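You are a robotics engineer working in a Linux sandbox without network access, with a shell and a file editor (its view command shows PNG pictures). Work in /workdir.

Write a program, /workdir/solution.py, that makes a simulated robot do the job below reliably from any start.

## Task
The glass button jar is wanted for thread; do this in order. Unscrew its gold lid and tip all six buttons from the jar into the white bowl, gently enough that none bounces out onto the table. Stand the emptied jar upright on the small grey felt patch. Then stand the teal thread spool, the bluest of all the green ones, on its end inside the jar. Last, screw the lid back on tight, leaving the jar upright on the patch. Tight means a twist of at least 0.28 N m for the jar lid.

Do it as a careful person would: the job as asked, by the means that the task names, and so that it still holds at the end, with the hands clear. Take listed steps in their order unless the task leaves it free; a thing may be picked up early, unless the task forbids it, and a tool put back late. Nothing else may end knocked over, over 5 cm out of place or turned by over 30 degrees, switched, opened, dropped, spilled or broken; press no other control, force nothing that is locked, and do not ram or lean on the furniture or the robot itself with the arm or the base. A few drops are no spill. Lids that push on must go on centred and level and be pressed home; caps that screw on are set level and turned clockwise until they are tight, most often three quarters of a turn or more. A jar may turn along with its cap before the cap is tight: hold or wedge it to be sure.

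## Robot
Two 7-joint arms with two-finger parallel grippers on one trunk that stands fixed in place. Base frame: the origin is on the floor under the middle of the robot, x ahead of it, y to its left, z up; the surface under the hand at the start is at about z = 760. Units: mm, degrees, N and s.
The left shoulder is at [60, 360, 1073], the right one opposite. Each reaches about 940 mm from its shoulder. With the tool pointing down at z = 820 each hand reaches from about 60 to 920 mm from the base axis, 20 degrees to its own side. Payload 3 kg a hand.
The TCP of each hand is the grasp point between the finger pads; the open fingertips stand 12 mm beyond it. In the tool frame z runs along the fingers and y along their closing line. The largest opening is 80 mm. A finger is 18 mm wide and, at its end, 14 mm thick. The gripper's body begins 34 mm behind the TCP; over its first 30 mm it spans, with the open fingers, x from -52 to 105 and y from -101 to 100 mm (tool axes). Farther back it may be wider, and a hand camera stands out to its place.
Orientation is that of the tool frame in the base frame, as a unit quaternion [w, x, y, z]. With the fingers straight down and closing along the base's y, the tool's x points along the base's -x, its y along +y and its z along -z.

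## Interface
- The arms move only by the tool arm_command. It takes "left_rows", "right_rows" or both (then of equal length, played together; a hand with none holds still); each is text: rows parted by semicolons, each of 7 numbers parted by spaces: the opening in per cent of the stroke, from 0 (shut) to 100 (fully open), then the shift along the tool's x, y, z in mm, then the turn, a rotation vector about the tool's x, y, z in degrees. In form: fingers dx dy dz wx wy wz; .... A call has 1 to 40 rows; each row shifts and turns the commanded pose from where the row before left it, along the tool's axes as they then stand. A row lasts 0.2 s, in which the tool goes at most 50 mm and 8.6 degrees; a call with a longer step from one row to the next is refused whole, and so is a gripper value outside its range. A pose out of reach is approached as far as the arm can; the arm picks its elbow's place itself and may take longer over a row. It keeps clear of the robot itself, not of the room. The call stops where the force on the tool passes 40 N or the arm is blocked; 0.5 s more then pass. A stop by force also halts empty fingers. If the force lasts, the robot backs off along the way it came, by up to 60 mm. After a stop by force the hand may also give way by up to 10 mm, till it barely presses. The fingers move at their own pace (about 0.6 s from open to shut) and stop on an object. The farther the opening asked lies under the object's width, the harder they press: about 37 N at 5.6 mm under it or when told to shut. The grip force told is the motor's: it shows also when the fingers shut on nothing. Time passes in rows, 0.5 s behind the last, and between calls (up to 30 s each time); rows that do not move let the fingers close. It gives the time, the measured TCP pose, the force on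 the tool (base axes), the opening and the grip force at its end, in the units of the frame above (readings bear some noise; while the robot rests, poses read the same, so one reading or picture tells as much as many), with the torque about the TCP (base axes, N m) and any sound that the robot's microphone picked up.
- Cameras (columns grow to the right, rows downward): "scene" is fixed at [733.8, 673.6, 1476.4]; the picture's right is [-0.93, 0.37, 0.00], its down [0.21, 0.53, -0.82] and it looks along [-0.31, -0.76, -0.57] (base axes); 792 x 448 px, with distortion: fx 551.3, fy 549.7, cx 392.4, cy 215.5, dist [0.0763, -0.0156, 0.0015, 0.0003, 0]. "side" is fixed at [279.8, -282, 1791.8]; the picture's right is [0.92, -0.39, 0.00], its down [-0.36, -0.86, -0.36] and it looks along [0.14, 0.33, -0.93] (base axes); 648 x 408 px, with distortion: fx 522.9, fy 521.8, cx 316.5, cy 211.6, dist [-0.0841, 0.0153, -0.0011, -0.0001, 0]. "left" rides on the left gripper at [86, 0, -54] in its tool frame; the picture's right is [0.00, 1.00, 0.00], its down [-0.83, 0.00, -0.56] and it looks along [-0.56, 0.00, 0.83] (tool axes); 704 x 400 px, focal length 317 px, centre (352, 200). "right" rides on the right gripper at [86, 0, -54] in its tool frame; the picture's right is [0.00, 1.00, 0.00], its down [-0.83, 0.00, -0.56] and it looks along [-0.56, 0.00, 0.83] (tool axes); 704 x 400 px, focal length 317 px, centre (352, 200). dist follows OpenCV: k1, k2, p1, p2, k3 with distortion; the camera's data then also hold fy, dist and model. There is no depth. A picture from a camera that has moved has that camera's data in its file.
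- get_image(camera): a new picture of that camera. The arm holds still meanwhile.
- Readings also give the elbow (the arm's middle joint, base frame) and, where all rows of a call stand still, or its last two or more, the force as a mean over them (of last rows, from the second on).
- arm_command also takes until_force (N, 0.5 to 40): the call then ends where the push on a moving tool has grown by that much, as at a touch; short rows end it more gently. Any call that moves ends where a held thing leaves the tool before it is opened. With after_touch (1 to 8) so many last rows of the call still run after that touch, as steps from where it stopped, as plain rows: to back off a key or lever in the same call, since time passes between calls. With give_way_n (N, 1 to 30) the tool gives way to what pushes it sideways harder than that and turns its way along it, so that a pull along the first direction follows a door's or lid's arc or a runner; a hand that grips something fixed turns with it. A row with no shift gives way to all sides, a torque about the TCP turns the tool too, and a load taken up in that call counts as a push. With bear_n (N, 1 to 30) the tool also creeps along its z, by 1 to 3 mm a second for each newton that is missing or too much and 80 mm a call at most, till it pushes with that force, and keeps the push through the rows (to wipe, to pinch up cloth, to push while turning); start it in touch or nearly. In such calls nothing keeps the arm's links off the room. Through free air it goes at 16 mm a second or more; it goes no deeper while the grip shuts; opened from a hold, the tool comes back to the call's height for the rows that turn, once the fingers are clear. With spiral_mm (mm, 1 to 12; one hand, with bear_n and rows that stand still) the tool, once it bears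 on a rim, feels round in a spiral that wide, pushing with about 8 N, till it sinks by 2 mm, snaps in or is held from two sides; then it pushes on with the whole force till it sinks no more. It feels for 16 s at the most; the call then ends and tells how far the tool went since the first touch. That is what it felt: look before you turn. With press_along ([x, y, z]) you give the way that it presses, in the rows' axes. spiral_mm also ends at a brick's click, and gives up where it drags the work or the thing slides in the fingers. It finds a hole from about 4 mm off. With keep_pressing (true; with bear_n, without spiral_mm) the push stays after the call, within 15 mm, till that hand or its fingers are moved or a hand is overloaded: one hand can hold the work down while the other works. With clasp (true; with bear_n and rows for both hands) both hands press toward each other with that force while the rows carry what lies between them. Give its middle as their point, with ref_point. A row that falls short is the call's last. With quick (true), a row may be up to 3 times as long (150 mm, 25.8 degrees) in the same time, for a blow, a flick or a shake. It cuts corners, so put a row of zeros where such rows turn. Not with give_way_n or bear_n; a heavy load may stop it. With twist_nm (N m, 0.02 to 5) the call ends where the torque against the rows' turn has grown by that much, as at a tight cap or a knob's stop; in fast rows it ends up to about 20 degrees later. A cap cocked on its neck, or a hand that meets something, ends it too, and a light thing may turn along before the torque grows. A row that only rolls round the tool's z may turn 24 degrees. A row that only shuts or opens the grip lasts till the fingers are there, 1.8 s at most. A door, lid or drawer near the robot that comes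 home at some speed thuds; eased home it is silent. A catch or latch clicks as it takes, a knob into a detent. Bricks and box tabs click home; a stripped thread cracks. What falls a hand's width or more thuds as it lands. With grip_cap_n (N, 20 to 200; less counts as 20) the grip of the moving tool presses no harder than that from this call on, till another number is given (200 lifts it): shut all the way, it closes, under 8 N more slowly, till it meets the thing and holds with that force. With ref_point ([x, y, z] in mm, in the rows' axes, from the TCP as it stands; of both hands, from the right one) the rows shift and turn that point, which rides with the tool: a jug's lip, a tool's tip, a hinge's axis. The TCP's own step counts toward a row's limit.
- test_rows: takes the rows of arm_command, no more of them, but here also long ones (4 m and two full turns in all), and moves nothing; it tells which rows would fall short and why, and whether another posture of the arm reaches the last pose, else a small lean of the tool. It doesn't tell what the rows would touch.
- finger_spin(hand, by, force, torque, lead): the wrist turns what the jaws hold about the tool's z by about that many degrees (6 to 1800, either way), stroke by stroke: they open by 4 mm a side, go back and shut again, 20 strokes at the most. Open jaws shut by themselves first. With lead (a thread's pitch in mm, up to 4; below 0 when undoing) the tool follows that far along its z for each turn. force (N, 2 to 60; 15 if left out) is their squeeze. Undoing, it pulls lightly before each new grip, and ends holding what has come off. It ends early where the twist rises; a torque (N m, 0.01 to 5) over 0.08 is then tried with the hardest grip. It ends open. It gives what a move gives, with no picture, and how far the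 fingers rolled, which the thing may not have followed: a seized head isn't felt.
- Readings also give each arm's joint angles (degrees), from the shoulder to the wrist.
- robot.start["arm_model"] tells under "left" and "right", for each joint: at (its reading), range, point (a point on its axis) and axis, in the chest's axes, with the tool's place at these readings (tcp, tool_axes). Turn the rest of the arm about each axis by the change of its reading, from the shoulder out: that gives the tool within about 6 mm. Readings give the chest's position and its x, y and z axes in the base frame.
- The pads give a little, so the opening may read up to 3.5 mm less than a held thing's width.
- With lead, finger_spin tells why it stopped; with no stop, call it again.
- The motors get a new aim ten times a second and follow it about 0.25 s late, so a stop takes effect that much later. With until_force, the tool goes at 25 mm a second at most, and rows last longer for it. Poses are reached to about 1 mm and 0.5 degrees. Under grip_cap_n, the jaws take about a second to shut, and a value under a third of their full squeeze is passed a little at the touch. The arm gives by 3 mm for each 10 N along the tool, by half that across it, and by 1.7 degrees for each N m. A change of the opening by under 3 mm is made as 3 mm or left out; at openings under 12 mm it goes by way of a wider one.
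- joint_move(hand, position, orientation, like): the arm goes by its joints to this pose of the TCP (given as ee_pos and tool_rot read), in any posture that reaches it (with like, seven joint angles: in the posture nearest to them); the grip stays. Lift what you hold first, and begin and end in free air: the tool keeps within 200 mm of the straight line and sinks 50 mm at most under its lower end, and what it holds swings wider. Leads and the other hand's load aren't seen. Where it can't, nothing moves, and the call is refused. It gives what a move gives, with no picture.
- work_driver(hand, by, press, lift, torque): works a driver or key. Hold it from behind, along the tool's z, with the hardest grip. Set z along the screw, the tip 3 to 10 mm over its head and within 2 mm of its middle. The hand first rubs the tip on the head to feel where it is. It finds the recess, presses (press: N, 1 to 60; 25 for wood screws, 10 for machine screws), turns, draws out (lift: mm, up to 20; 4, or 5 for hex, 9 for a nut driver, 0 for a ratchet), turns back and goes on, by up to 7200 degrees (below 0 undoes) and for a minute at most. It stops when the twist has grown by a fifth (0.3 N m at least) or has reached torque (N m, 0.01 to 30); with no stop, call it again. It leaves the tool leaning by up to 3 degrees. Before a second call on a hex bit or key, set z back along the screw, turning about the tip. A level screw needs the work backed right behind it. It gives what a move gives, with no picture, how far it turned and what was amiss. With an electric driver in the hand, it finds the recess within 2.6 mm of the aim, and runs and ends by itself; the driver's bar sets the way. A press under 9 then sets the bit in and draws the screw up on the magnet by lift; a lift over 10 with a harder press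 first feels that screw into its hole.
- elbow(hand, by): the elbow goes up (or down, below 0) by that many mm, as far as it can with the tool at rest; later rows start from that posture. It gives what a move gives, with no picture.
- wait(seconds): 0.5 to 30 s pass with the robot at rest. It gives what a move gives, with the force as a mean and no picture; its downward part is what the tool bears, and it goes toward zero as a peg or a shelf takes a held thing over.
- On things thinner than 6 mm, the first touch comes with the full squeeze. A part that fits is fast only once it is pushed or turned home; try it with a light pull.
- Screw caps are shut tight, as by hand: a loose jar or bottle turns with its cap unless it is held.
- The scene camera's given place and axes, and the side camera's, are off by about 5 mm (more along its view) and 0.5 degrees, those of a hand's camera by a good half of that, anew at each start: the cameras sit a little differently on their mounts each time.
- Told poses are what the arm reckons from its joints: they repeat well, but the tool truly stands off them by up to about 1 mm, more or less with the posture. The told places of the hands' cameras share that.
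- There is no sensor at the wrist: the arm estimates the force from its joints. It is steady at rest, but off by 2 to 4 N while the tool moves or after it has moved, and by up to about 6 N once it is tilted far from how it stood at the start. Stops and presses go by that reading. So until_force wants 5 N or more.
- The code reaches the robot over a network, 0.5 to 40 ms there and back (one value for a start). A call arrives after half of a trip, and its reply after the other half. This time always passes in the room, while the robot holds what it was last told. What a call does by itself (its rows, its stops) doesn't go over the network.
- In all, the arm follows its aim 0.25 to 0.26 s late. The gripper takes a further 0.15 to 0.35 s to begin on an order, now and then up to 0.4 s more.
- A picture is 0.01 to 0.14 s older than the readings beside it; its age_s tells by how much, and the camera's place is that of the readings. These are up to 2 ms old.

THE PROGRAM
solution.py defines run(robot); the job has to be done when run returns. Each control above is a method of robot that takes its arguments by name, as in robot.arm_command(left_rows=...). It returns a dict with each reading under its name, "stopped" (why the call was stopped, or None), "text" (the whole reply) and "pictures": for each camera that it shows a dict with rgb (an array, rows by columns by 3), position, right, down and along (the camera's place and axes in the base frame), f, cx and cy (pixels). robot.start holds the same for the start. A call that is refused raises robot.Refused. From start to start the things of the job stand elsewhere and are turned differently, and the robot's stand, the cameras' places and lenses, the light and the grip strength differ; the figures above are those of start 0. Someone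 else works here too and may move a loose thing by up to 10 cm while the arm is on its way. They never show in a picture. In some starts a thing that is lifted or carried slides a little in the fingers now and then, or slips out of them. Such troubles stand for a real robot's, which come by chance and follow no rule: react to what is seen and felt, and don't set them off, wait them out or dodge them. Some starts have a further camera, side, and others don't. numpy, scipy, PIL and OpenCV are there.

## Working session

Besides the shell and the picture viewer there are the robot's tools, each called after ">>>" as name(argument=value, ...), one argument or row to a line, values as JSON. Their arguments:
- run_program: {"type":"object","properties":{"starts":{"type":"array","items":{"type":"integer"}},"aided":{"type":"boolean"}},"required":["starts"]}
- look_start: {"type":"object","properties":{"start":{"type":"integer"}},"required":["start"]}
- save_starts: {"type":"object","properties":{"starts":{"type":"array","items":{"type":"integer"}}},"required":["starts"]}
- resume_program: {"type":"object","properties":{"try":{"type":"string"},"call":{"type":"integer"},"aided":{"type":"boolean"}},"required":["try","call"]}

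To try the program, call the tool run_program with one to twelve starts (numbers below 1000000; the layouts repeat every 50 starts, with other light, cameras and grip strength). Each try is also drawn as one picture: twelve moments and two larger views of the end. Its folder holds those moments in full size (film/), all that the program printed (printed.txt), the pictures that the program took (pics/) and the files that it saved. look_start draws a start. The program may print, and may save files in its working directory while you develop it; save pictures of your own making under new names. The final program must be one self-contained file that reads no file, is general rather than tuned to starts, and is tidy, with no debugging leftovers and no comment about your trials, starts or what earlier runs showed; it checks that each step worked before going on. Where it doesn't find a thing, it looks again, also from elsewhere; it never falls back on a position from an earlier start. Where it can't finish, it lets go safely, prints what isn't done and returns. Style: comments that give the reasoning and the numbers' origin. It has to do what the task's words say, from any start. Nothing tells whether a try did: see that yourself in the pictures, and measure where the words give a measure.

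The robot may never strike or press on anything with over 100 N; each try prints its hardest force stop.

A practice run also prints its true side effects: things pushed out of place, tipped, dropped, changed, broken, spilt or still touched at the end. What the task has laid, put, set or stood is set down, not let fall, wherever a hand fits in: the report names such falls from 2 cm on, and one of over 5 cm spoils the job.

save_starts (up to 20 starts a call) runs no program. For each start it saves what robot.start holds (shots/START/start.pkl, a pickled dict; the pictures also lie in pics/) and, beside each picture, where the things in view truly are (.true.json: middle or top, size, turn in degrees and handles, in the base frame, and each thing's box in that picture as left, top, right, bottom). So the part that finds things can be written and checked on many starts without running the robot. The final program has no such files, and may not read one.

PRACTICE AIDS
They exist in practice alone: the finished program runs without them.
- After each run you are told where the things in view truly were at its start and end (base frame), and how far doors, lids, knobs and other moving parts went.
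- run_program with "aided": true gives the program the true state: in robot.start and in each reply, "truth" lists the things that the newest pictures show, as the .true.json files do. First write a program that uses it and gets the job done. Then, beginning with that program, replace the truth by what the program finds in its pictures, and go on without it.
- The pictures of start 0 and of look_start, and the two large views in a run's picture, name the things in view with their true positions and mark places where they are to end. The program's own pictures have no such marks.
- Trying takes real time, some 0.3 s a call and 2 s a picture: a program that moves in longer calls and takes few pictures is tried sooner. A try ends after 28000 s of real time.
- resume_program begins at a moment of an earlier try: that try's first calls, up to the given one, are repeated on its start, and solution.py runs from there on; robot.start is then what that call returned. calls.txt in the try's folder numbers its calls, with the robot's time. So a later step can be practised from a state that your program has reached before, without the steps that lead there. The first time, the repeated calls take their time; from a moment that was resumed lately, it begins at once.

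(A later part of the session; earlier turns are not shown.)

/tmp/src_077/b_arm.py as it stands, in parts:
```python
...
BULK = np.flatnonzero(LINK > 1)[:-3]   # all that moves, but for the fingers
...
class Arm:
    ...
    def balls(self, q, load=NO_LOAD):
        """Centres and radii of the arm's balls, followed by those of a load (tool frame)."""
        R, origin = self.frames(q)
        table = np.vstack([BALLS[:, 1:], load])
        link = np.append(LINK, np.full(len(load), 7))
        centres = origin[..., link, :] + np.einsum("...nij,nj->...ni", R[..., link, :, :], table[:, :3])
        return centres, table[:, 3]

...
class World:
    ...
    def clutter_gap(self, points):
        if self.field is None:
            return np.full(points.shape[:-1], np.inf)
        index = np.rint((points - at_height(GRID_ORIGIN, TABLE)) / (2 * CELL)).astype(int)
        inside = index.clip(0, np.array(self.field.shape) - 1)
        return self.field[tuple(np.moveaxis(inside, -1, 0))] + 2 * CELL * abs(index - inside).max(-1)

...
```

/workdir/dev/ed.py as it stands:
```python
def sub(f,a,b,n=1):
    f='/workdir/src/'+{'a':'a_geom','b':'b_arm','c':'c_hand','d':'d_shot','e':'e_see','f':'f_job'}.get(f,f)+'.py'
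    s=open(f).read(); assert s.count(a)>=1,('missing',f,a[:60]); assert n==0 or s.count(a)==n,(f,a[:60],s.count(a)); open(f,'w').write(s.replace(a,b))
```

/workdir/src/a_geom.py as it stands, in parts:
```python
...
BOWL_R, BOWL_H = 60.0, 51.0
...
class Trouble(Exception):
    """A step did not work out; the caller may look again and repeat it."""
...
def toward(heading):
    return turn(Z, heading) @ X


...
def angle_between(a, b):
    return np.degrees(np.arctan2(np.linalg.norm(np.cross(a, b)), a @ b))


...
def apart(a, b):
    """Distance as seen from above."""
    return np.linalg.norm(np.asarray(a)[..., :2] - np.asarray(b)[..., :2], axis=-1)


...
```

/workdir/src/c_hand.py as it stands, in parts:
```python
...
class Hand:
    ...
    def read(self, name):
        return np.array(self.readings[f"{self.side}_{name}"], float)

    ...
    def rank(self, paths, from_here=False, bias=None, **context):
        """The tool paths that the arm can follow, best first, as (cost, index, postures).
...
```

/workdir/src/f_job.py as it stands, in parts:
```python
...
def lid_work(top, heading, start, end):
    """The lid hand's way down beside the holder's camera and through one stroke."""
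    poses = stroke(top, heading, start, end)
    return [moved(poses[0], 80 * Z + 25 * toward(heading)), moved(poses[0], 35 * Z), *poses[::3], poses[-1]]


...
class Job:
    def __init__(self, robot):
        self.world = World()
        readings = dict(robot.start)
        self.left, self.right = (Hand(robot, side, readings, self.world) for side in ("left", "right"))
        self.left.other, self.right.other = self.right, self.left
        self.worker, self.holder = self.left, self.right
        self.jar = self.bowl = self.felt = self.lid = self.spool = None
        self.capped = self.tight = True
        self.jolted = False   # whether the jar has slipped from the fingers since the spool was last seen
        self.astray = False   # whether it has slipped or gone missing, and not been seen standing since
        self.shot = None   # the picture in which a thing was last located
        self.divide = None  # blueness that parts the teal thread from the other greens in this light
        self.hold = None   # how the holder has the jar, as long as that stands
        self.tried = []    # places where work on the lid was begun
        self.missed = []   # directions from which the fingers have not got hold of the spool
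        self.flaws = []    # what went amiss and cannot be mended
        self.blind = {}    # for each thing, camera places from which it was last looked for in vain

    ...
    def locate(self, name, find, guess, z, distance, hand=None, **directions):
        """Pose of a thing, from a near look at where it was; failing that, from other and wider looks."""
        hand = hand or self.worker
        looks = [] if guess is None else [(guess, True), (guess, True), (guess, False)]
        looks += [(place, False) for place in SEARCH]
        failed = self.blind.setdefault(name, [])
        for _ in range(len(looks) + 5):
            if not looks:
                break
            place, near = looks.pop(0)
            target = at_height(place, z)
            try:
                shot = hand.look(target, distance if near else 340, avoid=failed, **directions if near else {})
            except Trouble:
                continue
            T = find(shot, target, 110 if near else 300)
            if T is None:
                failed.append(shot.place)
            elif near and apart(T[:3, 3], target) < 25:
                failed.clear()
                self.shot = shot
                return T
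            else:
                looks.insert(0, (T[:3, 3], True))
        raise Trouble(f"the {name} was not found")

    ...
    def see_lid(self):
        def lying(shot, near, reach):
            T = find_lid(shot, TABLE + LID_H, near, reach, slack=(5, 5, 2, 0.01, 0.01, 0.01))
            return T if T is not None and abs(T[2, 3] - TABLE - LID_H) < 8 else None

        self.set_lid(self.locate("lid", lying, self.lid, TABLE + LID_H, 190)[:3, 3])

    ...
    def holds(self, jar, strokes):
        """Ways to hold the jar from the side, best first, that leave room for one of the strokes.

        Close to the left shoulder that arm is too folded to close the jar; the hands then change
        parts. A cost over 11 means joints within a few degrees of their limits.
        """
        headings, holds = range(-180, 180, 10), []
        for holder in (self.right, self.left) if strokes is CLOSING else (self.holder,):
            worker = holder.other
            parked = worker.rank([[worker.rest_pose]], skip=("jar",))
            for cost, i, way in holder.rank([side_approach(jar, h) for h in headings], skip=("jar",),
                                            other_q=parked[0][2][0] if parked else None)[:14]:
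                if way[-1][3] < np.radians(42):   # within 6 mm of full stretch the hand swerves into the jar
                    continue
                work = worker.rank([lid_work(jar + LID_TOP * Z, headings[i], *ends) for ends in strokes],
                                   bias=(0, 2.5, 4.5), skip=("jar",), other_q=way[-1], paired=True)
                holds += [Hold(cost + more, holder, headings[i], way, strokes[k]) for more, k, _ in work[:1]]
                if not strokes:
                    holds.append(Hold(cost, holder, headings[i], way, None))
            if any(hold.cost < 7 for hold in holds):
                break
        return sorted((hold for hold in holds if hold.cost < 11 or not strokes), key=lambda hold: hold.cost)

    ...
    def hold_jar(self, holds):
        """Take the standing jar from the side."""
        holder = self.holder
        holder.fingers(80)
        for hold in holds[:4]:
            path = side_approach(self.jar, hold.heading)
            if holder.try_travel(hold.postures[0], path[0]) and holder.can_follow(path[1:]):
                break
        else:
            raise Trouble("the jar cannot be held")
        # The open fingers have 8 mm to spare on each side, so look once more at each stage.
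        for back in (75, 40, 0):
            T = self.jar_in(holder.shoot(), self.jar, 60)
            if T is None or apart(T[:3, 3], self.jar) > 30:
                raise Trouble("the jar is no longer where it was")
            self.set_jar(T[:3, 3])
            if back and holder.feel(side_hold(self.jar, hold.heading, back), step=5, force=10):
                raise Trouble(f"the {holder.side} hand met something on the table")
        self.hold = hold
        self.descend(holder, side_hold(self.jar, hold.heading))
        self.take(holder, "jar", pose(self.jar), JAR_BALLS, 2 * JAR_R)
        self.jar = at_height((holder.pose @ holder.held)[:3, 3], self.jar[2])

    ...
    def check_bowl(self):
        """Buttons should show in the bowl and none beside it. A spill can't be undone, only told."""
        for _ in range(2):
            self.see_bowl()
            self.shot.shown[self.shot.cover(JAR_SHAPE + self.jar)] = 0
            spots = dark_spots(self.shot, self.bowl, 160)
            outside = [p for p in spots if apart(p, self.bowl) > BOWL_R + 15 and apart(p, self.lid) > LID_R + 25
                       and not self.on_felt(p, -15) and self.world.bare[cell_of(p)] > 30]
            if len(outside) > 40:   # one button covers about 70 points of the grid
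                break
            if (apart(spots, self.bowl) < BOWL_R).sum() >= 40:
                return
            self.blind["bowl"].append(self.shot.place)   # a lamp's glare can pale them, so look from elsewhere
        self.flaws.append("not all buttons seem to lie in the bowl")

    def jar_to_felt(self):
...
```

```bash
cd /workdir && cat > /tmp/e.py <<'EOF'
exec(open('dev/ed.py').read())
sub('f','''        headings, holds = range(-180, 180, 10), []
        for holder in''','''        barred = [toward(heading) for p, heading in self.barred if apart(p, jar) < 30]
        headings = [h for h in range(-180, 180, 10) if all(angle_between(toward(h), v) > 25 for v in barred)]
        holds = []
        for holder in''')
sub('f','''                    continue
                work = worker.rank([lid_work(jar''','''                    continue
                centres, radii = holder.arm.balls(way)
                if strokes and (self.world.clutter_gap(centres) - radii)[:, BULK].min() < 0:
                    continue   # better to move the jar than to brush the clutter
                work = worker.rank([lid_work(jar''')
sub('f','''step=5, force=10):
                raise Trouble(f"the {holder.side} hand met something on the table")''','''step=5, force=10):
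                self.barred.append((self.jar, hold.heading))
                raise Trouble(f"the {holder.side} hand met something on the table")''')
sub('f','''        self.missed = []   #''','''        self.barred = []   # places of the jar and headings at which the holder has met something
        self.missed = []   #''')
sub('f','''            if len(outside) > 40:   # one button covers about 70 points of the grid
                break
            if (apart(spots, self.bowl) < BOWL_R).sum() >= 40:
                return
            self.blind["bowl"].append(self.shot.place)   # a lamp's glare can pale them, so look from elsewhere
''','''            if len(outside) > 40:   # one button covers about 70 points of the grid
                self.see_lid()      # it may be the lid, if someone has moved that
            elif (apart(spots, self.bowl) < BOWL_R).sum() >= 40:
                return
            else:
                self.blind["bowl"].append(self.shot.place)   # a lamp's glare can pale them, so look from elsewhere
''')
EOF
python3 /tmp/e.py && ./mk d && grep -n "def angle_between" -A4 src/*.py; grep -n "def balls" -A14 src/b_arm.py; sed -n 233,325p src/f_job.py
```

```text
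2581 solution.py
src/a_geom.py:52:def angle_between(a, b):
src/a_geom.py-53-    return np.degrees(np.arctan2(np.linalg.norm(np.cross(a, b)), a @ b))
src/a_geom.py-54-
src/a_geom.py-55-
src/a_geom.py-56-def swing(a, b):
67:    def balls(self, q, load=NO_LOAD):
68-        """Centres and radii of the arm's balls, followed by those of a load (tool frame)."""
69-        R, origin = self.frames(q)
70-        table = np.vstack([BALLS[:, 1:], load])
71-        link = np.append(LINK, np.full(len(load), 7))
72-        centres = origin[..., link, :] + np.einsum("...nij,nj->...ni", R[..., link, :, :], table[:, :3])
73-        return centres, table[:, 3]
74-
75-    def room(self, q):
76-        """Degrees left to the nearest joint limit."""
77-        return np.degrees(np.minimum(q - self.low, self.high - q).min(-1))
78-
79-    def postures(self, T, most=24):
80-        """Postures that reach T, in closed form for a sweep of the last joint."""
81-        q7 = np.arange(self.low[6], self.high[6], np.radians(3))
    def locate(self, name, find, guess, z, distance, hand=None, **directions):
        """Pose of a thing, from a near look at where it was; failing that, from other and wider looks."""
        hand = hand or self.worker
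        looks = [] if guess is None else [(guess, True), (guess, True), (guess, False)]
        looks += [(place, False) for place in SEARCH]
        failed = self.blind.setdefault(name, [])
        for _ in range(len(looks) + 5):
            if not looks:
                break
            place, near = looks.pop(0)
            target = at_height(place, z)
            try:
                shot = hand.look(target, distance if near else 340, avoid=failed, **directions if near else {})
            except Trouble:
                continue
            T = find(shot, target, 110 if near else 300)
            if T is None:
                failed.append(shot.place)
            elif near and apart(T[:3, 3], target) < 25:
                failed.clear()
                self.shot = shot
                return T
            else:
                looks.insert(0, (T[:3, 3], True))
        raise Trouble(f"the {name} was not found")

    def on_felt(self, p, inset=0.0):
        """Whether p lies over the felt, at least inset mm from its edges."""
        if self.felt is None:
            return False
        local = self.felt[:3, :3].T @ (p - self.felt[:3, 3])
        return (abs(local[:2]) < np.array(FELT_SIZE) / 2 - inset).all()

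    def set_jar(self, p):
        self.jar = at_height(p, TABLE + FELT_H * self.on_felt(p))
        self.world.things["jar"] = (self.jar, JAR_R, LID_TOP + 3)

    def jar_in(self, shot, near, reach):
        """The standing jar in a picture, by its lid or else by the ring on its neck."""
        base = TABLE + FELT_H * self.on_felt(near)
        T = find_lid(shot, base + LID_TOP, near, reach, CAPPED_SHAPE, (5, 5, 3, 0.01, 0.01, 0.01))
        if T is not None and abs(T[2, 3] - base - LID_TOP) < 15:
            self.capped = True
            return moved(T, -LID_TOP * Z)
        T = find_ring(shot, base, near, reach, (5, 5, 1, 0.01, 0.01, 0.01))
        self.capped &= T is None
        return T

    def see_jar(self, hand=None):
        self.astray = True
        self.set_jar(self.locate("jar", self.jar_in, self.jar, TABLE + LID_TOP, 170, hand)[:3, 3])
        self.astray = False

    def see_bowl(self):
        self.set_bowl(self.locate("bowl", lambda *view: find_bowl(*view)[0], self.bowl, TABLE + BOWL_H, 300)[:3, 3])

    def set_bowl(self, p):
        self.bowl = p
        self.world.things["bowl"] = (p, BOWL_R, BOWL_H)

    def see_felt(self):
        def round_the_jar(shot, near, reach):
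            if "jar" in self.world.things:
                shot.shown[shot.cover(JAR_SHAPE + self.jar)] = 0
            jar = self.holder.pose[:3, 3] if self.holder.cargo else self.jar
            return find_felt(shot, near, reach, jar, self.felt)[0]

        guess, directions = None if self.felt is None else self.felt[:3, 3], {}
        if self.on_felt(self.jar, -20):   # with the jar on it, most of it shows from beside a long edge
            along = heading_of(self.felt[:3, 0])
            directions = dict(headings=[along + a for a in (60, 90, 120, 240, 270, 300)], slants=(25, -25, 12, -12))
        self.felt = self.locate("felt", round_the_jar, guess, TABLE, 290, **directions)

    def see_lid(self):
        def lying(shot, near, reach):
            T = find_lid(shot, TABLE + LID_H, near, reach, slack=(5, 5, 2, 0.01, 0.01, 0.01))
            return T if T is not None and abs(T[2, 3] - TABLE - LID_H) < 8 else None

        self.set_lid(self.locate("lid", lying, self.lid, TABLE + LID_H, 190)[:3, 3])

    def set_lid(self, p):
        self.lid = at_height(p, TABLE + LID_H + FELT_H * self.on_felt(p))
        self.world.things["lid"] = (self.lid - LID_H * Z, LID_R, LID_H)

    def see_spool(self):
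        guess = None if self.spool is None else self.spool[:3, 3]
        find = partial(find_spool, divide=self.divide)
        self.set_spool(self.locate("teal spool", find, guess, TABLE + SPOOL_R, 200))

    def set_spool(self, T):
        self.spool = T
        self.world.things["spool"] = (at_height(T[:3, 3], TABLE), 30, 2 * (T[2, 3] - TABLE))
```

>>> run_program(
  starts=[418,410,419],
  aided=true,
)

```text
start 418: the program ran to its end; ended at 470 s after 341 calls; force stops 0; side effects: none; picture: runs/101_start418/film.png
truly, at the start (base frame, mm): button jar middle [398.0, -122.0, 809.0], turned -9.0 degrees; damping bowl middle [500.0, 4.0, 786.0], turned 176.0 degrees; button middle [393.0, -109.0, 766.0], turned 31.0 degrees; button middle [389.0, -133.0, 766.0], turned 71.0 degrees; button middle [407.0, -111.0, 769.0], turned 111.0 degrees; button middle [384.0, -120.0, 769.0], turned 151.0 degrees; button middle [403.0, -135.0, 769.0], turned -169.0 degrees; felt patch middle [408.0, 280.0, 761.0], turned -125.0 degrees; thread spool middle [758.0, 89.0, 778.0], turned 31.0 degrees; snap press lever middle [762.0, -260.0, 1070.0], turned to -0.0 degrees (shut 0.0, open 32.0); jar lid middle [398.0, -122.0, 854.0], turned -9.0 degrees; handwheel middle [705.0, 531.0, 975.0], turned to -0.0 degrees (shut 0.0, open 360.0); press ram middle [822.0, -260.0, 922.0], slid to -0.0 (shut 0.0, open 39.0); moss green thread spool middle [568.0, 228.0, 775.0], turned 34.0 degrees; forest green thread spool middle [596.0, 245.0, 775.0], turned 33.0 degrees; bobbin winder shaft middle [695.0, 590.0, 1039.0], turned to 0.0 degrees (shut 0.0, open 360.0)
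truly, at the end (base frame, mm): button jar middle [491.0, 4.0, 823.0], turned 100.0 degrees; damping bowl middle [500.0, 4.0, 786.0], turned 176.0 degrees; button middle [482.0, -1.0, 769.0], turned 171.0 degrees; button middle [521.0, 24.0, 774.0], turned 58.0 degrees; button middle [502.0, -14.0, 771.0], turned 140.0 degrees; button middle [516.0, -4.0, 769.0], turned -90.0 degrees; button middle [520.0, 2.0, 773.0], turned -172.0 degrees; button middle [497.0, 16.0, 769.0], turned -73.0 degrees; felt patch middle [408.0, 280.0, 761.0], turned -125.0 degrees; thread spool middle [758.0, 89.0, 778.0], turned 31.0 degrees; stitch length dial middle [644.0, 601.0, 978.0], turned to -20.0 degrees (shut -60.0, open 60.0); bobbin winder shaft middle [695.0, 590.0, 1039.0], turned to 0.0 degrees (shut 0.0, open 360.0); bobbin winder lever middle [687.0, 642.0, 1043.0], slid to 0.0 (shut 0.0, open 20.0); stitch pattern dial middle [644.0, 601.0, 895.0], turned to -60.0 degrees (shut -60.0, open 60.0); handwheel middle [705.0, 531.0, 975.0], turned to -0.0 degrees (shut 0.0, open 360.0)
truly, parts that move: snap press lever turns from 0 (shut) to 32 (open) degrees: -0 at the start, -0 to -0 on the way, -0 at the end; handwheel turns from 0 (shut) to 360 (open) degrees: -0 at the start, -0 to -0 on the way, -0 at the end; press ram slides from 0 (shut) to 39 (open) mm: -0 at the start, -0 to -0 on the way, -0 at the end; bobbin winder shaft turns from 0 (shut) to 360 (open) degrees: 0 at the start, 0 to 0 on the way, 0 at the end; stitch length dial turns from -60 (shut) to 60 (open) degrees: -20 at the start, -20 to -20 on the way, -20 at the end; bobbin winder lever slides from 0 (shut) to 20 (open) mm: 0 at the start, 0 to 0 on the way, 0 at the end; stitch pattern dial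 turns from -60 (shut) to 60 (open) degrees: -60 at the start, -60 to -60 on the way, -60 at the end; lint roller drum turns from 0 (shut) to 360 (open) degrees: 0 at the start, 0 to 0 on the way, 0 at the end
While tipping the buttons into the bowl: the right hand was stopped: stopped in row 27 (right hand): the held thing left the tool; the commanded pose is now the measured one
While tipping the buttons into the bowl: the right arm fell short
While tipping the buttons into the bowl: the jar was not found
While tipping the buttons into the bowl: the jar is no longer where it was
While tipping the buttons into the bowl: the jar is no longer where it was
While tipping the buttons into the bowl: the jar is no longer where it was
While tipping the buttons into the bowl: the jar is no longer where it was
While tipping the buttons into the bowl: the jar is no longer where it was
Not done: tipping the buttons into the bowl, standing the emptied jar on the felt, standing the spool in the jar, screwing the lid on, leaving the jar on the felt

start 410: the program ran to its end; ended at 496 s after 334 calls; force stops 0; side effects: none; picture: runs/101_start410/film.png
truly, at the start (base frame, mm): button jar middle [267.0, 134.0, 809.0], turned 86.0 degrees; damping bowl middle [401.0, 80.0, 786.0], turned -164.0 degrees; button middle [268.0, 148.0, 766.0], turned 86.0 degrees; button middle [255.0, 128.0, 766.0], turned 126.0 degrees; button middle [255.0, 142.0, 769.0], turned -154.0 degrees; button middle [266.0, 120.0, 769.0], turned -114.0 degrees; felt patch middle [376.0, 470.0, 761.0], turned -143.0 degrees; thread spool middle [758.0, 189.0, 778.0], turned 31.0 degrees; snap press lever middle [762.0, -160.0, 1070.0], turned to -0.0 degrees (shut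 0.0, open 32.0); jar lid middle [267.0, 134.0, 854.0], turned 86.0 degrees; lint roller middle [619.0, 446.0, 785.0], turned 1.0 degrees; stitch length dial middle [644.0, 701.0, 978.0], turned to -20.0 degrees (shut -60.0, open 60.0); moss green thread spool middle [568.0, 328.0, 775.0], turned 34.0 degrees; felt patch middle [570.0, 535.0, 761.0], turned -85.0 degrees; handwheel middle [705.0, 631.0, 975.0], turned to -0.0 degrees (shut 0.0, open 360.0); leaf green thread spool middle [640.0, 119.0, 777.0], turned 33.0 degrees
truly, at the end (base frame, mm): button jar middle [380.0, 471.0, 812.0], turned 118.0 degrees; damping bowl middle [401.0, 80.0, 786.0], turned -164.0 degrees; button middle [420.0, 76.0, 771.0], turned -165.0 degrees; felt patch middle [378.0, 472.0, 761.0], turned -143.0 degrees; thread spool middle [381.0, 472.0, 795.0], turned -146.0 degrees; jar lid middle [380.0, 471.0, 857.0], turned -14.0 degrees; stitch length dial middle [644.0, 701.0, 978.0], turned to -20.0 degrees (shut -60.0, open 60.0)
truly, parts that move: snap press lever turns from 0 (shut) to 32 (open) degrees: -0 at the start, -0 to -0 on the way, -0 at the end; stitch length dial turns from -60 (shut) to 60 (open) degrees: -20 at the start, -20 to -20 on the way, -20 at the end; handwheel turns from 0 (shut) to 360 (open) degrees: -0 at the start, -0 to -0 on the way, -0 at the end; press ram slides from 0 (shut) to 39 (open) mm: -0 at the start, -0 to -0 on the way, -0 at the end; lint roller drum turns from 0 (shut) to 360 (open) degrees: 0 at the start, 0 to 0 on the way, 0 at the end; power switch slides from 0 (shut) to 22 (open) mm: 0 at the start, 0 to 0 on the way, 0 at the end; accessory drawer slides from 0 (shut) to 65 (open) mm: 0 at the start, 0 to 0 on the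 way, 0 at the end; stitch pattern dial turns from -60 (shut) to 60 (open) degrees: -60 at the start, -60 to -60 on the way, -60 at the end
The lid is tightened to about 0.61 N m.
Done.

start 419: the program ran to its end; ended at 481 s after 329 calls; force stops 0; side effects: none; picture: runs/101_start419/film.png
truly, at the start (base frame, mm): button jar middle [544.0, 190.0, 809.0], turned -11.0 degrees; damping bowl middle [628.0, -114.0, 786.0], turned -22.0 degrees; button middle [558.0, 187.0, 766.0], turned -11.0 degrees; button middle [540.0, 203.0, 766.0], turned 29.0 degrees; button middle [535.0, 180.0, 766.0], turned 69.0 degrees; button middle [553.0, 200.0, 769.0], turned 109.0 degrees; button middle [530.0, 193.0, 769.0], turned 149.0 degrees; button middle [548.0, 177.0, 769.0], turned -171.0 degrees; felt patch middle [347.0, 350.0, 761.0], turned 103.0 degrees; thread spool middle [808.0, 139.0, 778.0], turned 31.0 degrees; jar lid middle [544.0, 190.0, 854.0], turned -11.0 degrees; snap press lever middle [812.0, -210.0, 1070.0], turned to -0.0 degrees (shut 0.0, open 32.0)
truly, at the end (base frame, mm): button jar middle [345.0, 351.0, 812.0], turned 13.0 degrees; damping bowl middle [628.0, -114.0, 786.0], turned -22.0 degrees; button middle [610.0, -121.0, 772.0], turned 176.0 degrees; button middle [627.0, -97.0, 774.0], turned 30.0 degrees; button middle [626.0, -94.0, 771.0], turned 101.0 degrees; button middle [646.0, -107.0, 769.0], turned 119.0 degrees; button middle [641.0, -115.0, 772.0], turned -115.0 degrees; button middle [613.0, -118.0, 769.0], turned 49.0 degrees; felt patch middle [346.0, 350.0, 761.0], turned 103.0 degrees; thread spool middle [345.0, 352.0, 795.0], turned 174.0 degrees; jar lid middle [345.0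, 351.0, 857.0], turned -165.0 degrees
truly, parts that move: snap press lever turns from 0 (shut) to 32 (open) degrees: -0 at the start, -0 to -0 on the way, -0 at the end; handwheel turns from 0 (shut) to 360 (open) degrees: -0 at the start, -0 to -0 on the way, -0 at the end; stitch length dial turns from -60 (shut) to 60 (open) degrees: -20 at the start, -20 to -20 on the way, -20 at the end; bobbin winder shaft turns from 0 (shut) to 360 (open) degrees: 0 at the start, 0 to 0 on the way, 0 at the end; lint roller drum turns from 0 (shut) to 360 (open) degrees: 0 at the start, 0 to 0 on the way, 0 at the end; press ram slides from 0 (shut) to 39 (open) mm: -0 at the start, -0 to -0 on the way, -0 at the end; stitch pattern dial turns from -60 (shut) to 60 (open) degrees: -60 at the start, -60 to -60 on the way, -60 at the end
The lid is tightened to about 0.63 N m.
Done.
```

```bash
cd /workdir && grep -n "STOP" runs/101_start418/log.txt | cut -c1-120 | head; n=$(grep "held thing left" runs/101_start418/log.txt | head -1 | awk '{print $1}'); ./lg 101_start418 $((n-6)) $((n+45)) | head -70; sed -n '/def free_worker/,/def let_go/p' src/f_job.py; sed -n '/^def picking_up/,/^def upright/p' src/f_job.py
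```

```text
205: 112  166.3       STOP arm_command stopped in row 18 (left hand): the force on the tool changed by as much as was as
222: 121  182.5   STOP arm_command stopped in row 27 (right hand): the held thing left the tool; the commanded pose is n
360: 177  270.9         STOP arm_command stopped in row 6 (right hand): the force on the tool changed by as much as was 
 117 174.0 lift_jar 
 118 175.1 see_jar_in_hand 
 119 175.1 shot 119_see_jar_in_hand_right.pkl
 119 175.1 <see_jar_in_hand -> . 
 119 175.1 jar_is_firm 
 119 175.1 <jar_is_firm -> True 
 119 175.1 plan_pour 
 120 175.1 <plan_pour -> ((-40,-25),[4]) 
 121 182.5 STOP arm_command stopped in row 27 (right hand): the held thing left the tool; the commanded pose is now the measured one F [1.5, -0.7, -0.
 122 184.0 !! pour the right hand was stopped: stopped in row 27 (right hand): the held thing left the tool; the commanded pose is now the measured on
 122 184.0 let_go 
 122 184.0 free_worker 
 122 184.0 free_holder 
 124 186.3 right.fingers 80 opening 80.0 
 128 192.5 right_jar 
 128 192.5 see_fallen_jar 
 131 196.9 shot 131_see_fallen_jar_left.pkl
 134 199.8 shot 134_see_fallen_jar_left.pkl
 134 199.8 REFUSED joint_move it found no way there; nothing moved gap 45 (start 339 end 45) links 6 2
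 137 202.7 shot 137_see_fallen_jar_left.pkl
 140 205.7 shot 140_see_fallen_jar_left.pkl
 140 205.7 find_fallen [394.2 -14. 792.] 160 -> T[399.9 -29.4 760.] z[-2 2 100] 
 140 205.7 <see_fallen_jar -> T[399.9 -29.4 760.] z[-2 2 100] 
 140 205.7 let_go 
 140 205.7 free_worker 
 140 205.7 free_holder 
 142 210.9 pour 
 142 210.9 see_bowl 
 145 214.4 shot 145_see_bowl_left.pkl
 145 214.4 find_bowl [498.2 1.6 811.] 110 -> (T[498.2 3.1 760.] ,0.72) 
 145 214.4 <see_bowl [498.2 3.1 760.] err [-1.8 -0.9] 
 145 214.4 plan_hold ()
 145 214.4 see_jar 
 147 215.8 shot 147_see_jar_left.pkl
 147 215.8 find_lid 861 [399. -28.3 861.] 110 [6] 
 147 215.8 find_ring 760 [399. -28.3 861.] 110 [6] -> T[398.9 -27.7 760.1]  
 147 215.8 <see_jar [398.9 -27.7 760.] err [-0.1 -0.7] 
 147 215.8 holds [398.9 -27.7 760.] ()
 147 215.8 <holds -> [9] 
 147 215.8 <plan_hold -> [9] 
 149 220.3 hold_jar [9]
 150 221.0 right.fingers 80 opening 80.0 
 154 224.8 shot 154_hold_jar_right.pkl
 154 224.8 find_lid 861 [398.9 -27.7 760.] 60 [6] 
 154 224.8 find_ring 760 [398.9 -27.7 760.] 60 [6] -> T[398.3 -27.2 760.1]  
 155 227.9 right.feel T[317.3 -27.2 813.] z[99 0 -14] -> False T[318.2 -27.9 813.4] z[99 0 -14] 
 156 227.9 shot 156_hold_jar_right.pkl
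 156 227.9 find_lid 861 [398.3 -27.2 760.] 60 [6] 
 156 227.9 find_ring 760 [398.3 -27.2 760.] 60 [6] -> T[397.9 -27. 760.5]  
 157 230.0 right.feel T[351.9 -27. 813.] z[99 0 -14] -> False T[351.6 -26.6 813.1] z[99 0 -14] 
 158 230.0 shot 158_hold_jar_right.pkl
 158 230.0 find_lid 861 [397.9 -27. 760.] 60 [6] 
 158 230.0 find_ring 760 [397.9 -27. 760.] 60 [6] -> T[398.1 -27.1 760.2]  
 158 230.0 descend right T[392.1 -27.1 813.] z[99 0 -14]
 159 232.8 right.feel T[392.1 -27.1 813.] z[99 0 -14] -> False T[391.6 -27.8 813.3] z[99 0 -14] 
 160 233.5 take right jar T[398.1 -27.1 760.]  64
 161 236.0 lift_jar 
 162 237.1 see_jar_in_hand 
 163 237.1 shot 163_see_jar_in_hand_right.pkl
 163 237.1 <see_jar_in_hand -> . 
 163 237.1 jar_is_firm 
 163 237.1 <jar_is_firm -> True 
 163 237.1 plan_pour 
 164 237.1 <plan_pour -> ((0,0),[4]) 
 165 240.6 tip (0,0) True
 165 240.6 see_jar_in_hand 
 166 240.6 shot 166_see_jar_in_hand_right.pkl
 166 240.6 <see_jar_in_hand -> . 
 166 240.6 find_bowl [498.2 3.1 760.] 15 -> (T[492.7 2.1 760.] ,0.54) 
 166 240.6 jar_is_firm 
    def free_worker(self):
        worker = self.worker
        if worker.loaded:
            if worker.cargo == "jar":
                self.stand_here(worker)
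            elif worker.cargo == "spool" or not self.on_neck():
                worker.shift(40 * Z, step=10)
                self.put_aside(worker, self.free_spots(worker.pose[:3, 3], 72))
        if worker.cargo:
            worker.fingers(80)
        if worker.pose[2, 3] < TABLE + 170:
            worker.shift(70 * Z)

    def on_neck(self):
        """Whether the lid in the worker's fingers is down on the jar."""
        top = (self.worker.pose @ self.worker.held)[:3, 3]
        return apart(top, self.jar) < 10 and top[2] < self.jar[2] + LID_TOP + 8

    def free_holder(self):
        holder = self.holder
        lifted = holder.loaded and self.hold is None
        if lifted:
            if not holder.holds(2 * JAR_R):   # it has slid on to its shoulder, 66 to 82 mm up, or to its neck
                height = np.interp(holder.read("opening"), (47, 59), (90, 70))
                holder.held = holder.held @ pose((np.linalg.inv(holder.held)[2, 3] - height) * Z)
            self.see_jar_in_hand()
            landed = (holder.pose @ holder.held)[2, 3] < TABLE + 5
            if landed or not self.carry_jar(holder, self.free_spots(holder.pose[:3, 3], JAR_R + 20)):
                self.stand_here(holder)
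        if lifted or holder.pose[2, 3] < TABLE + 100:
            self.release_jar()
        elif holder.cargo:   # the lost jar may lie just under the fingers
            holder.cargo, holder.load = None, NO_LOAD
            holder.shift(60 * Z)
            holder.fingers(80)

    def see_fallen_jar(self):
        """Pose of the open jar however it lies, looked for first where it was lost."""
        for place in (self.jar, *SEARCH[:3]):
            target, shots = at_height(place, TABLE + JAR_R), []
            for _ in range(4):
                shots.append(self.worker.look(target, 290, (25, -25), avoid=[shot.place for shot in shots]))
            jar = find_fallen(shots, target, 160)
            if jar is not None:
                self.set_jar(jar[:3] @ (0, 0, JAR_H / 2, 1))
                return jar
        raise Trouble("the jar was not found")

    def right_jar(self):
        """If the jar has fallen over, take it from above and turn it upright.

        Mouth down in the bowl, the holder's usual grip would put its camera into the table. The jar
        is then only laid on the table, for the next call to stand it up.
        """
        self.astray = False   # if it isn't found this way, the step's own search has the next turn
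        jar = self.see_fallen_jar()
        tilt = angle_between(jar[:3, 2], Z)
        if tilt < 10:
            return
        self.astray = True
        self.rest(self.worker)
        steep, skip = tilt > 108, ("jar", "bowl")
        paths = picking_up(jar, self.free_spots(self.jar, 85, 3) if steep else None)
        holder = min(self.right, self.left, key=lambda hand: (hand.rank(paths, skip=skip) + [(np.inf,)])[0][0])
        self.holder, self.worker, self.hold = holder, holder.other, None
        holder.fingers(80)
        holder.reach([[moved(path[0], 60 * Z), *path] for path in paths], skip=skip)
        path = next(filter(holder.can_follow, (paths[i] for _, i, _ in holder.rank(paths, True, skip=skip))), None)
        if path is None:
            raise Trouble("no room to turn the jar over")
        holder.go(path[0], backed(path[1], 45), step=15)
        self.descend(holder, path[1], 5)
        self.take(holder, "jar", jar, JAR_BALLS, 2 * JAR_R)
        holder.go(path[2], step=3)   # slowly, as buttons may still run out into the bowl
        holder.go(*path[3:], step=10, twist=4)
        if steep:
            self.set_down(holder, moved(path[-1], -13 * Z))
            holder.go(moved(holder.pose, 5 * Z), moved(backed(holder.pose, 50), 60 * Z), step=5)

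    def stand_here(self, hand):
        below = at_height((hand.pose @ hand.held)[:3, 3], TABLE + FELT_H)
        self.set_down(hand, upright(hand.held, hand.pose[:3, :3], below))

    def let_go(self):
def picking_up(jar, spots=None):
    """Tool paths that take a fallen jar from above, lift it clear of the bowl and turn it upright.

    Given spots, they take it by its foot instead, and bring it level to 13 mm above one of them.
    """
    middle, heading, tilt = jar[:3] @ (0, 0, JAR_H / 2, 1), heading_of(jar[:3, 2]), angle_between(jar[:3, 2], Z)
    high = at_height(middle, TABLE + BOWL_H + 75)
    if spots is None:
        hold, ends = side_hold(np.zeros(3), 0), [[(high, 0)]]
    else:   # the mouth comes up before it leaves the bowl, in case a button is still inside
        hold = backed(pose(22 * Z, tool(180, -140)), 4)
        ends = [[(high, 80), (at_height(p, high[2]), 80), (p + (JAR_R + 13) * Z, 90)] for p in spots]

    def grip(p, tilt, spin=0):
        return pose(p, turn(Z, heading + spin) @ turn(Y, tilt)) @ moved(hold, -JAR_H / 2 * Z)

    lift = [backed(grip(middle, tilt), 70), grip(middle, tilt), grip(high, tilt)]
    return [lift + [grip(*stage, spin) for stage in ((high, tilt), *end)]
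            for spin in range(-160, 161, 40) for end in ends]


def upright(held, R, origin):
```

View /workdir/runs/101_start418/film.png

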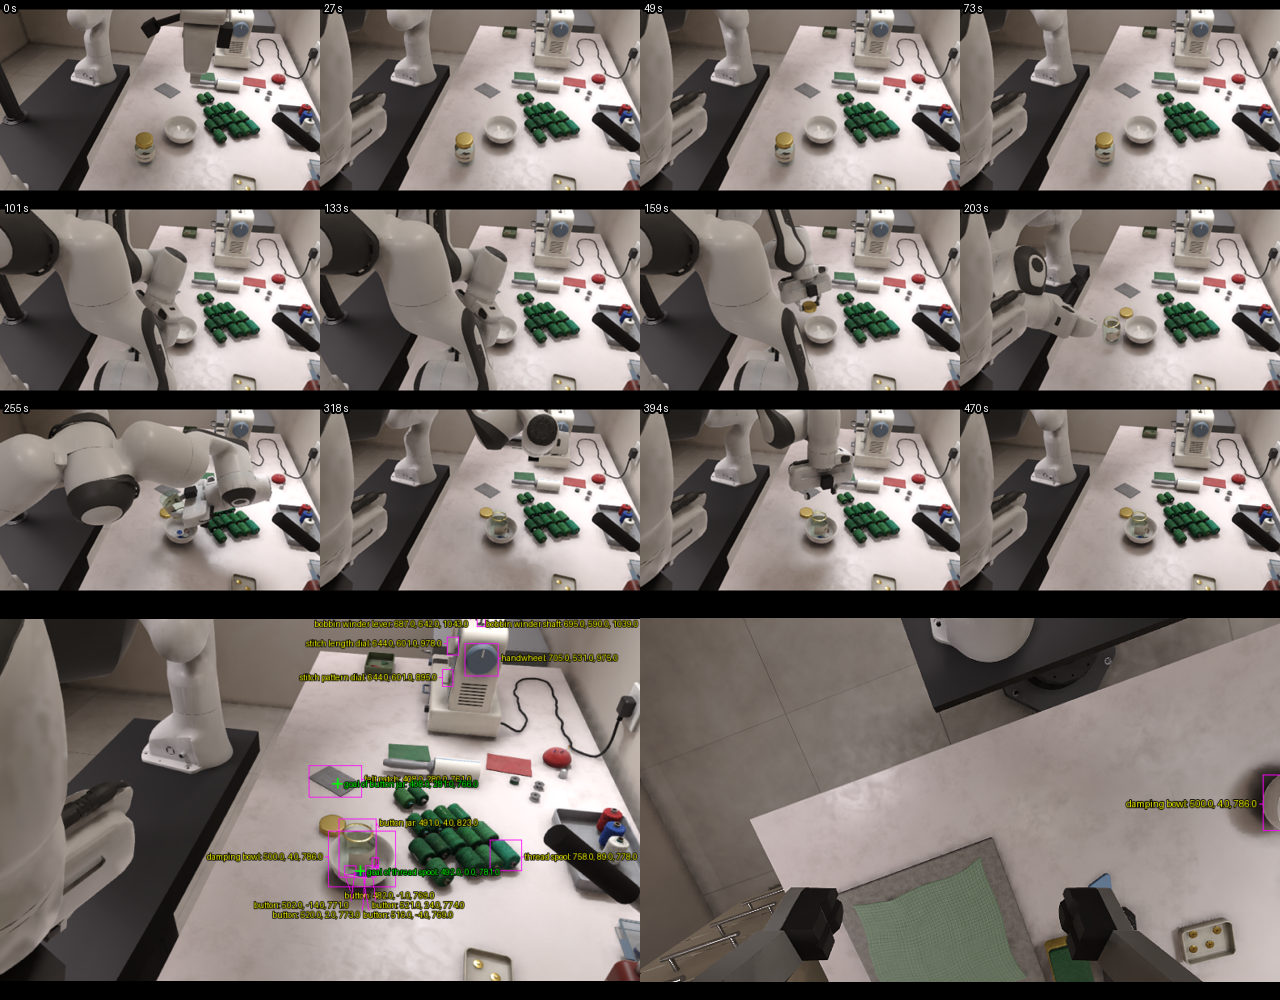

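```bash
cd /workdir && ./lg 101_start418 167 200 | head -60; awk '$1>=166 && $1<=180' runs/101_start418/log.txt | grep -i "reach\|short\|rank" | cut -c1-420 | head; awk '$1>=164 && $1<=180' runs/101_start418/poses.txt | cut -c1-200; sed -n '/^def pouring/,/^def laying_over/p' src/f_job.py; sed -n '/def level_paths/,/# ---- the jar/p' src/f_job.py; sed -n '/def set_down/,/def level_paths/p' src/f_job.py
```

```text
 167 243.9 see_jar_in_hand 
 168 243.9 shot 168_see_jar_in_hand_right.pkl
 168 243.9 <see_jar_in_hand -> . 
 168 243.9 find_bowl [492.7 2.1 760.] 15 -> (T[499.2 2.6 760.] ,0.79) 
 168 243.9 jar_is_firm 
 168 243.9 <jar_is_firm -> True 
 169 245.9 see_jar_in_hand 
 170 245.9 shot 170_see_jar_in_hand_right.pkl
 170 245.9 <see_jar_in_hand -> . 
 170 245.9 find_bowl [499.2 2.6 760.] 15 -> (T[502.7 0.1 760.] ,0.52) 
 170 245.9 jar_is_firm 
 170 245.9 <jar_is_firm -> True 
 174 262.6 TEXT right hand out of reach, approached as far as the arm can: row 1 (row 1: the arm is stretched; short by 3.0 mm and 0.0 degrees)
 174 262.6 !! tip the right arm fell short
 174 262.6 !! pour the right arm fell short
 174 262.6 let_go 
 174 262.6 free_worker 
 174 262.6 free_holder 
 174 262.6 see_jar_in_hand 
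 175 262.6 shot 175_see_jar_in_hand_right.pkl
 175 262.6 <see_jar_in_hand -> . 
 175 262.6 carry_jar right [8]
 175 262.6 <carry_jar -> False 
 175 262.6 stand_here right
 175 262.6 set_down right T[484.3 0.4 815.7] z[98 -7 -17]
 177 270.9 STOP arm_command stopped in row 6 (right hand): the force on the tool changed by as much as was asked; the commanded pose now lies on the r
 177 270.9 right.feel T[484.3 0.4 800.7] z[98 -7 -17] -> True T[484.5 0.2 827.9] z[98 -7 -17] 
 178 272.1 right.fingers 80 opening 80.0 
 178 272.1 release_jar 
 179 272.8 right.fingers 80 opening 80.0 
 184 284.8 pour 
 184 284.8 see_bowl 
 187 288.4 shot 187_see_bowl_left.pkl
 187 288.4 find_bowl [502.7 0.1 811.] 110 -> (T[498.2 3.1 760.] ,0.63) 
 187 288.4 <see_bowl [498.2 3.1 760.] err [-1.8 -0.9] 
 187 288.4 plan_hold ()
 187 288.4 see_jar 
 189 289.6 shot 189_see_jar_left.pkl
 189 289.6 find_lid 861 [491.5 -0.1 861.] 110 [6] 
 189 289.6 find_ring 760 [491.5 -0.1 861.] 110 [6] 
 192 292.8 shot 192_see_jar_left.pkl
 192 292.8 find_lid 861 [491.5 -0.1 861.] 110 [6] 
 192 292.8 find_ring 760 [491.5 -0.1 861.] 110 [6] 
 194 294.2 shot 194_see_jar_left.pkl
 194 294.2 find_lid 861 [491.5 -0.1 861.] 300 [6] 
 194 294.2 find_ring 760 [491.5 -0.1 861.] 300 [6] -> T[489.2 -1.2 760.3]  
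 197 297.2 shot 197_see_jar_left.pkl
 197 297.2 find_lid 861 [489.2 -1.2 861.] 110 [6] 
 197 297.2 find_ring 760 [489.2 -1.2 861.] 110 [6] 
 200 300.3 shot 200_see_jar_left.pkl
 200 300.3 find_lid 861 [350. 50. 861.] 300 [6] 
 200 300.3 find_ring 760 [350. 50. 861.] 300 [6] -> T[487.4 7.9 760.]  
 174  262.6     TEXT right hand out of reach, approached as far as the arm can: row 1 (row 1: the arm is stretched; short by 3.0 mm and 0.0 degrees)
 174  262.6     !! tip the right arm fell short
 174  262.6   !! pour the right arm fell short
 175  262.6       right.rank [1280] True [1280] -> ()  
165 arm_c L [300.1,500.1,1149.8] o78.8 F[0.6,0.3,-0.6] M[0.14,0.28,0.08] q[-34,-34,5,137,-2,102,-11] R [372.2,3.1,873.5] o62.4 F[-1.2,0.9,-2.7] M[-0.02,-0.2,-0.23] q[59,21,11,146,-109,80,-14]
167 arm_c L [300.1,500.2,1149.8] o78.8 F[-0.7,0.3,0.6] M[0.08,0.11,-0.05] q[-34,-34,5,137,-2,102,-11] R [392.6,2.5,859.3] o62.4 F[-0.6,0.7,-1.3] M[-0.21,-0.11,0.13] q[37,12,9,142,-60,20,-78]
169 arm_c L [300.2,500.1,1149.8] o78.8 F[-0.6,-0.3,0.7] M[0.27,-0.01,-0.01] q[-34,-34,5,137,-2,102,-11] R [431.8,2.2,862.7] o62.4 F[-0.1,-0.6,-1.2] M[-0.15,-0.08,0.0] q[15,19,28,129,-6,40,-134]
171 arm_c L [300.1,500.1,1149.8] o78.8 F[-0.7,-1.2,0.0] M[0.23,0.14,-0.1] q[-34,-34,5,137,-2,102,-11] R [481.7,0.0,905.4] o62.4 F[-0.8,1.8,-0.8] M[-0.18,0.11,0.31] q[9,54,29,75,13,110,-142]
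172 arm_c L [300.0,500.2,1149.9] o78.8 F[-0.8,-2.0,0.2] M[0.28,0.1,-0.18] q[-34,-34,5,137,-2,102,-11] R [508.7,-0.7,923.8] o62.4 F[-0.2,2.6,-0.1] M[-0.22,0.15,0.44] q[15,87,40,25,20,144,-122]
173 arm_c L [300.1,500.2,1150.1] o78.8 F[-1.4,-1.9,-0.2] M[0.26,0.03,-0.2] q[-34,-34,5,137,-2,102,-11] R [508.5,-1.9,923.3] o62.4 F[0.6,2.0,-1.9] M[0.0,0.28,0.39] q[8,88,56,33,7,140,-118]
174 arm_c L [300.1,500.2,1149.6] o78.8 F[-1.3,-1.4,0.2] M[0.23,0.02,-0.12] q[-34,-34,5,137,-2,102,-11] R [509.0,-0.5,924.4] o62.4 F[0.4,2.6,-1.3] M[-0.07,0.27,0.47] q[11,90,57,27,7,143,-117]
176 arm_c L [300.1,500.2,1149.6] o78.8 F[-0.5,-1.0,-0.4] M[0.22,0.1,-0.12] q[-34,-34,5,137,-2,102,-11] R [483.8,-0.6,830.7] o61.6 F[-3.2,1.8,-1.3] M[0.09,-0.18,-0.32] q[21,38,34,134,-127,88,-22]
177 arm_c L [300.1,500.0,1149.6] o78.8 F[-0.6,-1.2,-0.2] M[0.24,0.1,-0.13] q[-34,-34,5,137,-2,102,-11] R [484.5,0.2,827.9] o61.6 F[-2.1,1.2,0.2] M[0.04,-0.16,-0.2] q[22,38,34,134,-127,89,-22]
178 arm_c L [300.1,500.0,1149.6] o78.8 F[-0.4,-1.1,-0.4] M[0.23,0.12,-0.12] q[-34,-34,5,137,-2,102,-11] R [484.5,0.2,827.9] o80.0 F[-2.1,1.0,0.6] M[0.03,-0.15,-0.2] q[22,38,34,134,-127,89,-22]
179 arm_c L [300.1,500.0,1149.7] o78.8 F[-0.2,-1.1,-0.5] M[0.23,0.15,-0.12] q[-34,-34,5,137,-2,102,-11] R [484.5,0.2,827.9] o80.0 F[-2.0,1.0,0.5] M[0.04,-0.16,-0.21] q[22,38,34,134,-127,89,-22]
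def pouring(bowl, heading, roll, held):
    """Tool poses, 10 degrees apart, that tip the jar toward heading with its lip low over the bowl.

    held is the jar's pose in the tool frame, and roll is how far the fingers point off the heading.
    Buttons slide from about 100 degrees on, but the shoulder, 33 degrees flatter than the wall, can
    hold them up to 155; so the poses go on to 170.
    """
    held = held @ pose(np.zeros(3), turn(Z, heading_of(held[2, :3])))
    balls = np.vstack([JAR_BALLS, carried(np.linalg.inv(held), BALLS[LINK == 7, 1:])])
    jars, lifts = [], []
    for tilt in range(0, 171, 10):
        tip = turn(Z, heading) @ turn(Y, tilt)
        # The jar starts beside the bowl. Buttons fly on for 2 to 6 cm, so the lip stays short of the middle.
        lip = bowl - np.interp(tilt, (0, 90, 140, 170), (100, 22, 22, 10)) * toward(heading)
        jars.append(pose(lip - tip @ (21, 0, JAR_H), tip @ turn(Z, roll)))
        x, y, z, size = carried(jars[-1], balls).T
        over = (np.hypot(x - bowl[0], y - bowl[1]) - BOWL_R + 3).clip(-50)
        rim = BOWL_H + np.sqrt(((size + 10) ** 2 - over ** 2).clip(0))
        floor = np.where(abs(over) < size + 10, np.maximum(rim, size), size + np.where(over < 0, 25, 12))
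        # Upright, it is carried just higher than the rim: from there its camera sees the whole bowl.
        lifts.append(max((TABLE + floor - z).max(), np.interp(tilt, (0, 100), (JAR_H + BOWL_H + 10, 42))))
    # Smoothed upward, so that the jar does not bob.
    lifts = ndimage.uniform_filter1d(ndimage.maximum_filter1d(lifts, 3), 3)
    return [moved(jar, lift * Z) @ np.linalg.inv(held) for jar, lift in zip(jars, lifts)]


def laying_over(jar, heading, held):
    def level_paths(self, hand, goals):
        """Ways to each goal that keep the jar upright: up, over and round, down; each with a cost.

        The jar may slide or slip out on the way, so it is best kept low and not over the bowl.
        """
        here, paths = hand.pose, []
        for goal in goals:
            spin = (heading_of(goal[:3, 1]) - heading_of(here[:3, 1]) + 180) % 360 - 180
            line = np.linspace(here[:3, 3], goal[:3, 3], 31)
            routes = [(line[15], lift, lift / 30) for lift in (0, 45, 95)]
            if apart(line, self.bowl).min() < BOWL_R + JAR_R:
                aside = 180 * toward(heading_of(line[-1] - line[0]) + 90)
                routes = [(line[15], 70, 5)] + [(self.bowl + side * aside, lift, 0.5 + lift / 30)
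                                                for side in (1, -1) for lift in (0, 45)]
            for via, lift, cost in routes:
                z = line[:, 2].min() + lift
                start, end = (moved(T, max(0, z - T[2, 3]) * Z) for T in (here, goal))
                for angle in (spin, spin - 360 * np.sign(spin)) if abs(spin) > 120 else (spin,):
                    middle = pose(at_height(via, z), turn(Z, angle / 2) @ here[:3, :3])
                    paths.append((cost, [start, middle, end, goal]))
        return paths

    def carry_jar(self, hand, places):
        """Carry the jar upright and low to the handiest of these places, and stand it there."""
        R = hand.pose[:3, :3]
        stands = [upright(hand.held, turn(Z, a) @ R, p) for p in places for a in range(-180, 180, 15)]
        if not stands:
            return False
        costs, paths = zip(*self.level_paths(hand, [moved(T, 22 * Z) for T in stands]))
        whole = [path + [moved(path[-1], -22 * Z)] for path in paths]
        for _, i, _ in hand.rank(whole, True, costs)[:12]:
            path, goal = paths[i], paths[i][-1]
            if hand.can_follow(whole[i]):
                place = (goal @ hand.held)[:3, 3] - 22 * Z
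                hand.go(*path, step=18, twist=5)
                if hand is self.holder:
                    self.see_jar_in_hand()
                self.set_down(hand, upright(hand.held, goal[:3, :3], place))
                return True
        return False

    # ---- the jar
    def set_down(self, hand, T):
        """Lower what the hand holds until it rests, at about the tool pose T, and let go."""
        above = np.clip(hand.pose[2, 3] - T[2, 3], 5, 15)
        hand.go(moved(T, above * Z), step=above)
        if not hand.feel(moved(T, -15 * Z), step=1, force=5):
            raise Trouble(f"the {hand.cargo} found nothing to stand on")
        where = hand.pose @ hand.held
        {"jar": self.set_jar, "lid": self.set_lid}.get(hand.cargo, lambda p: self.set_spool(where))(where[:3, 3])
        hand.fingers(min(80, hand.width + 25))

    def level_paths(self, hand, goals):
```

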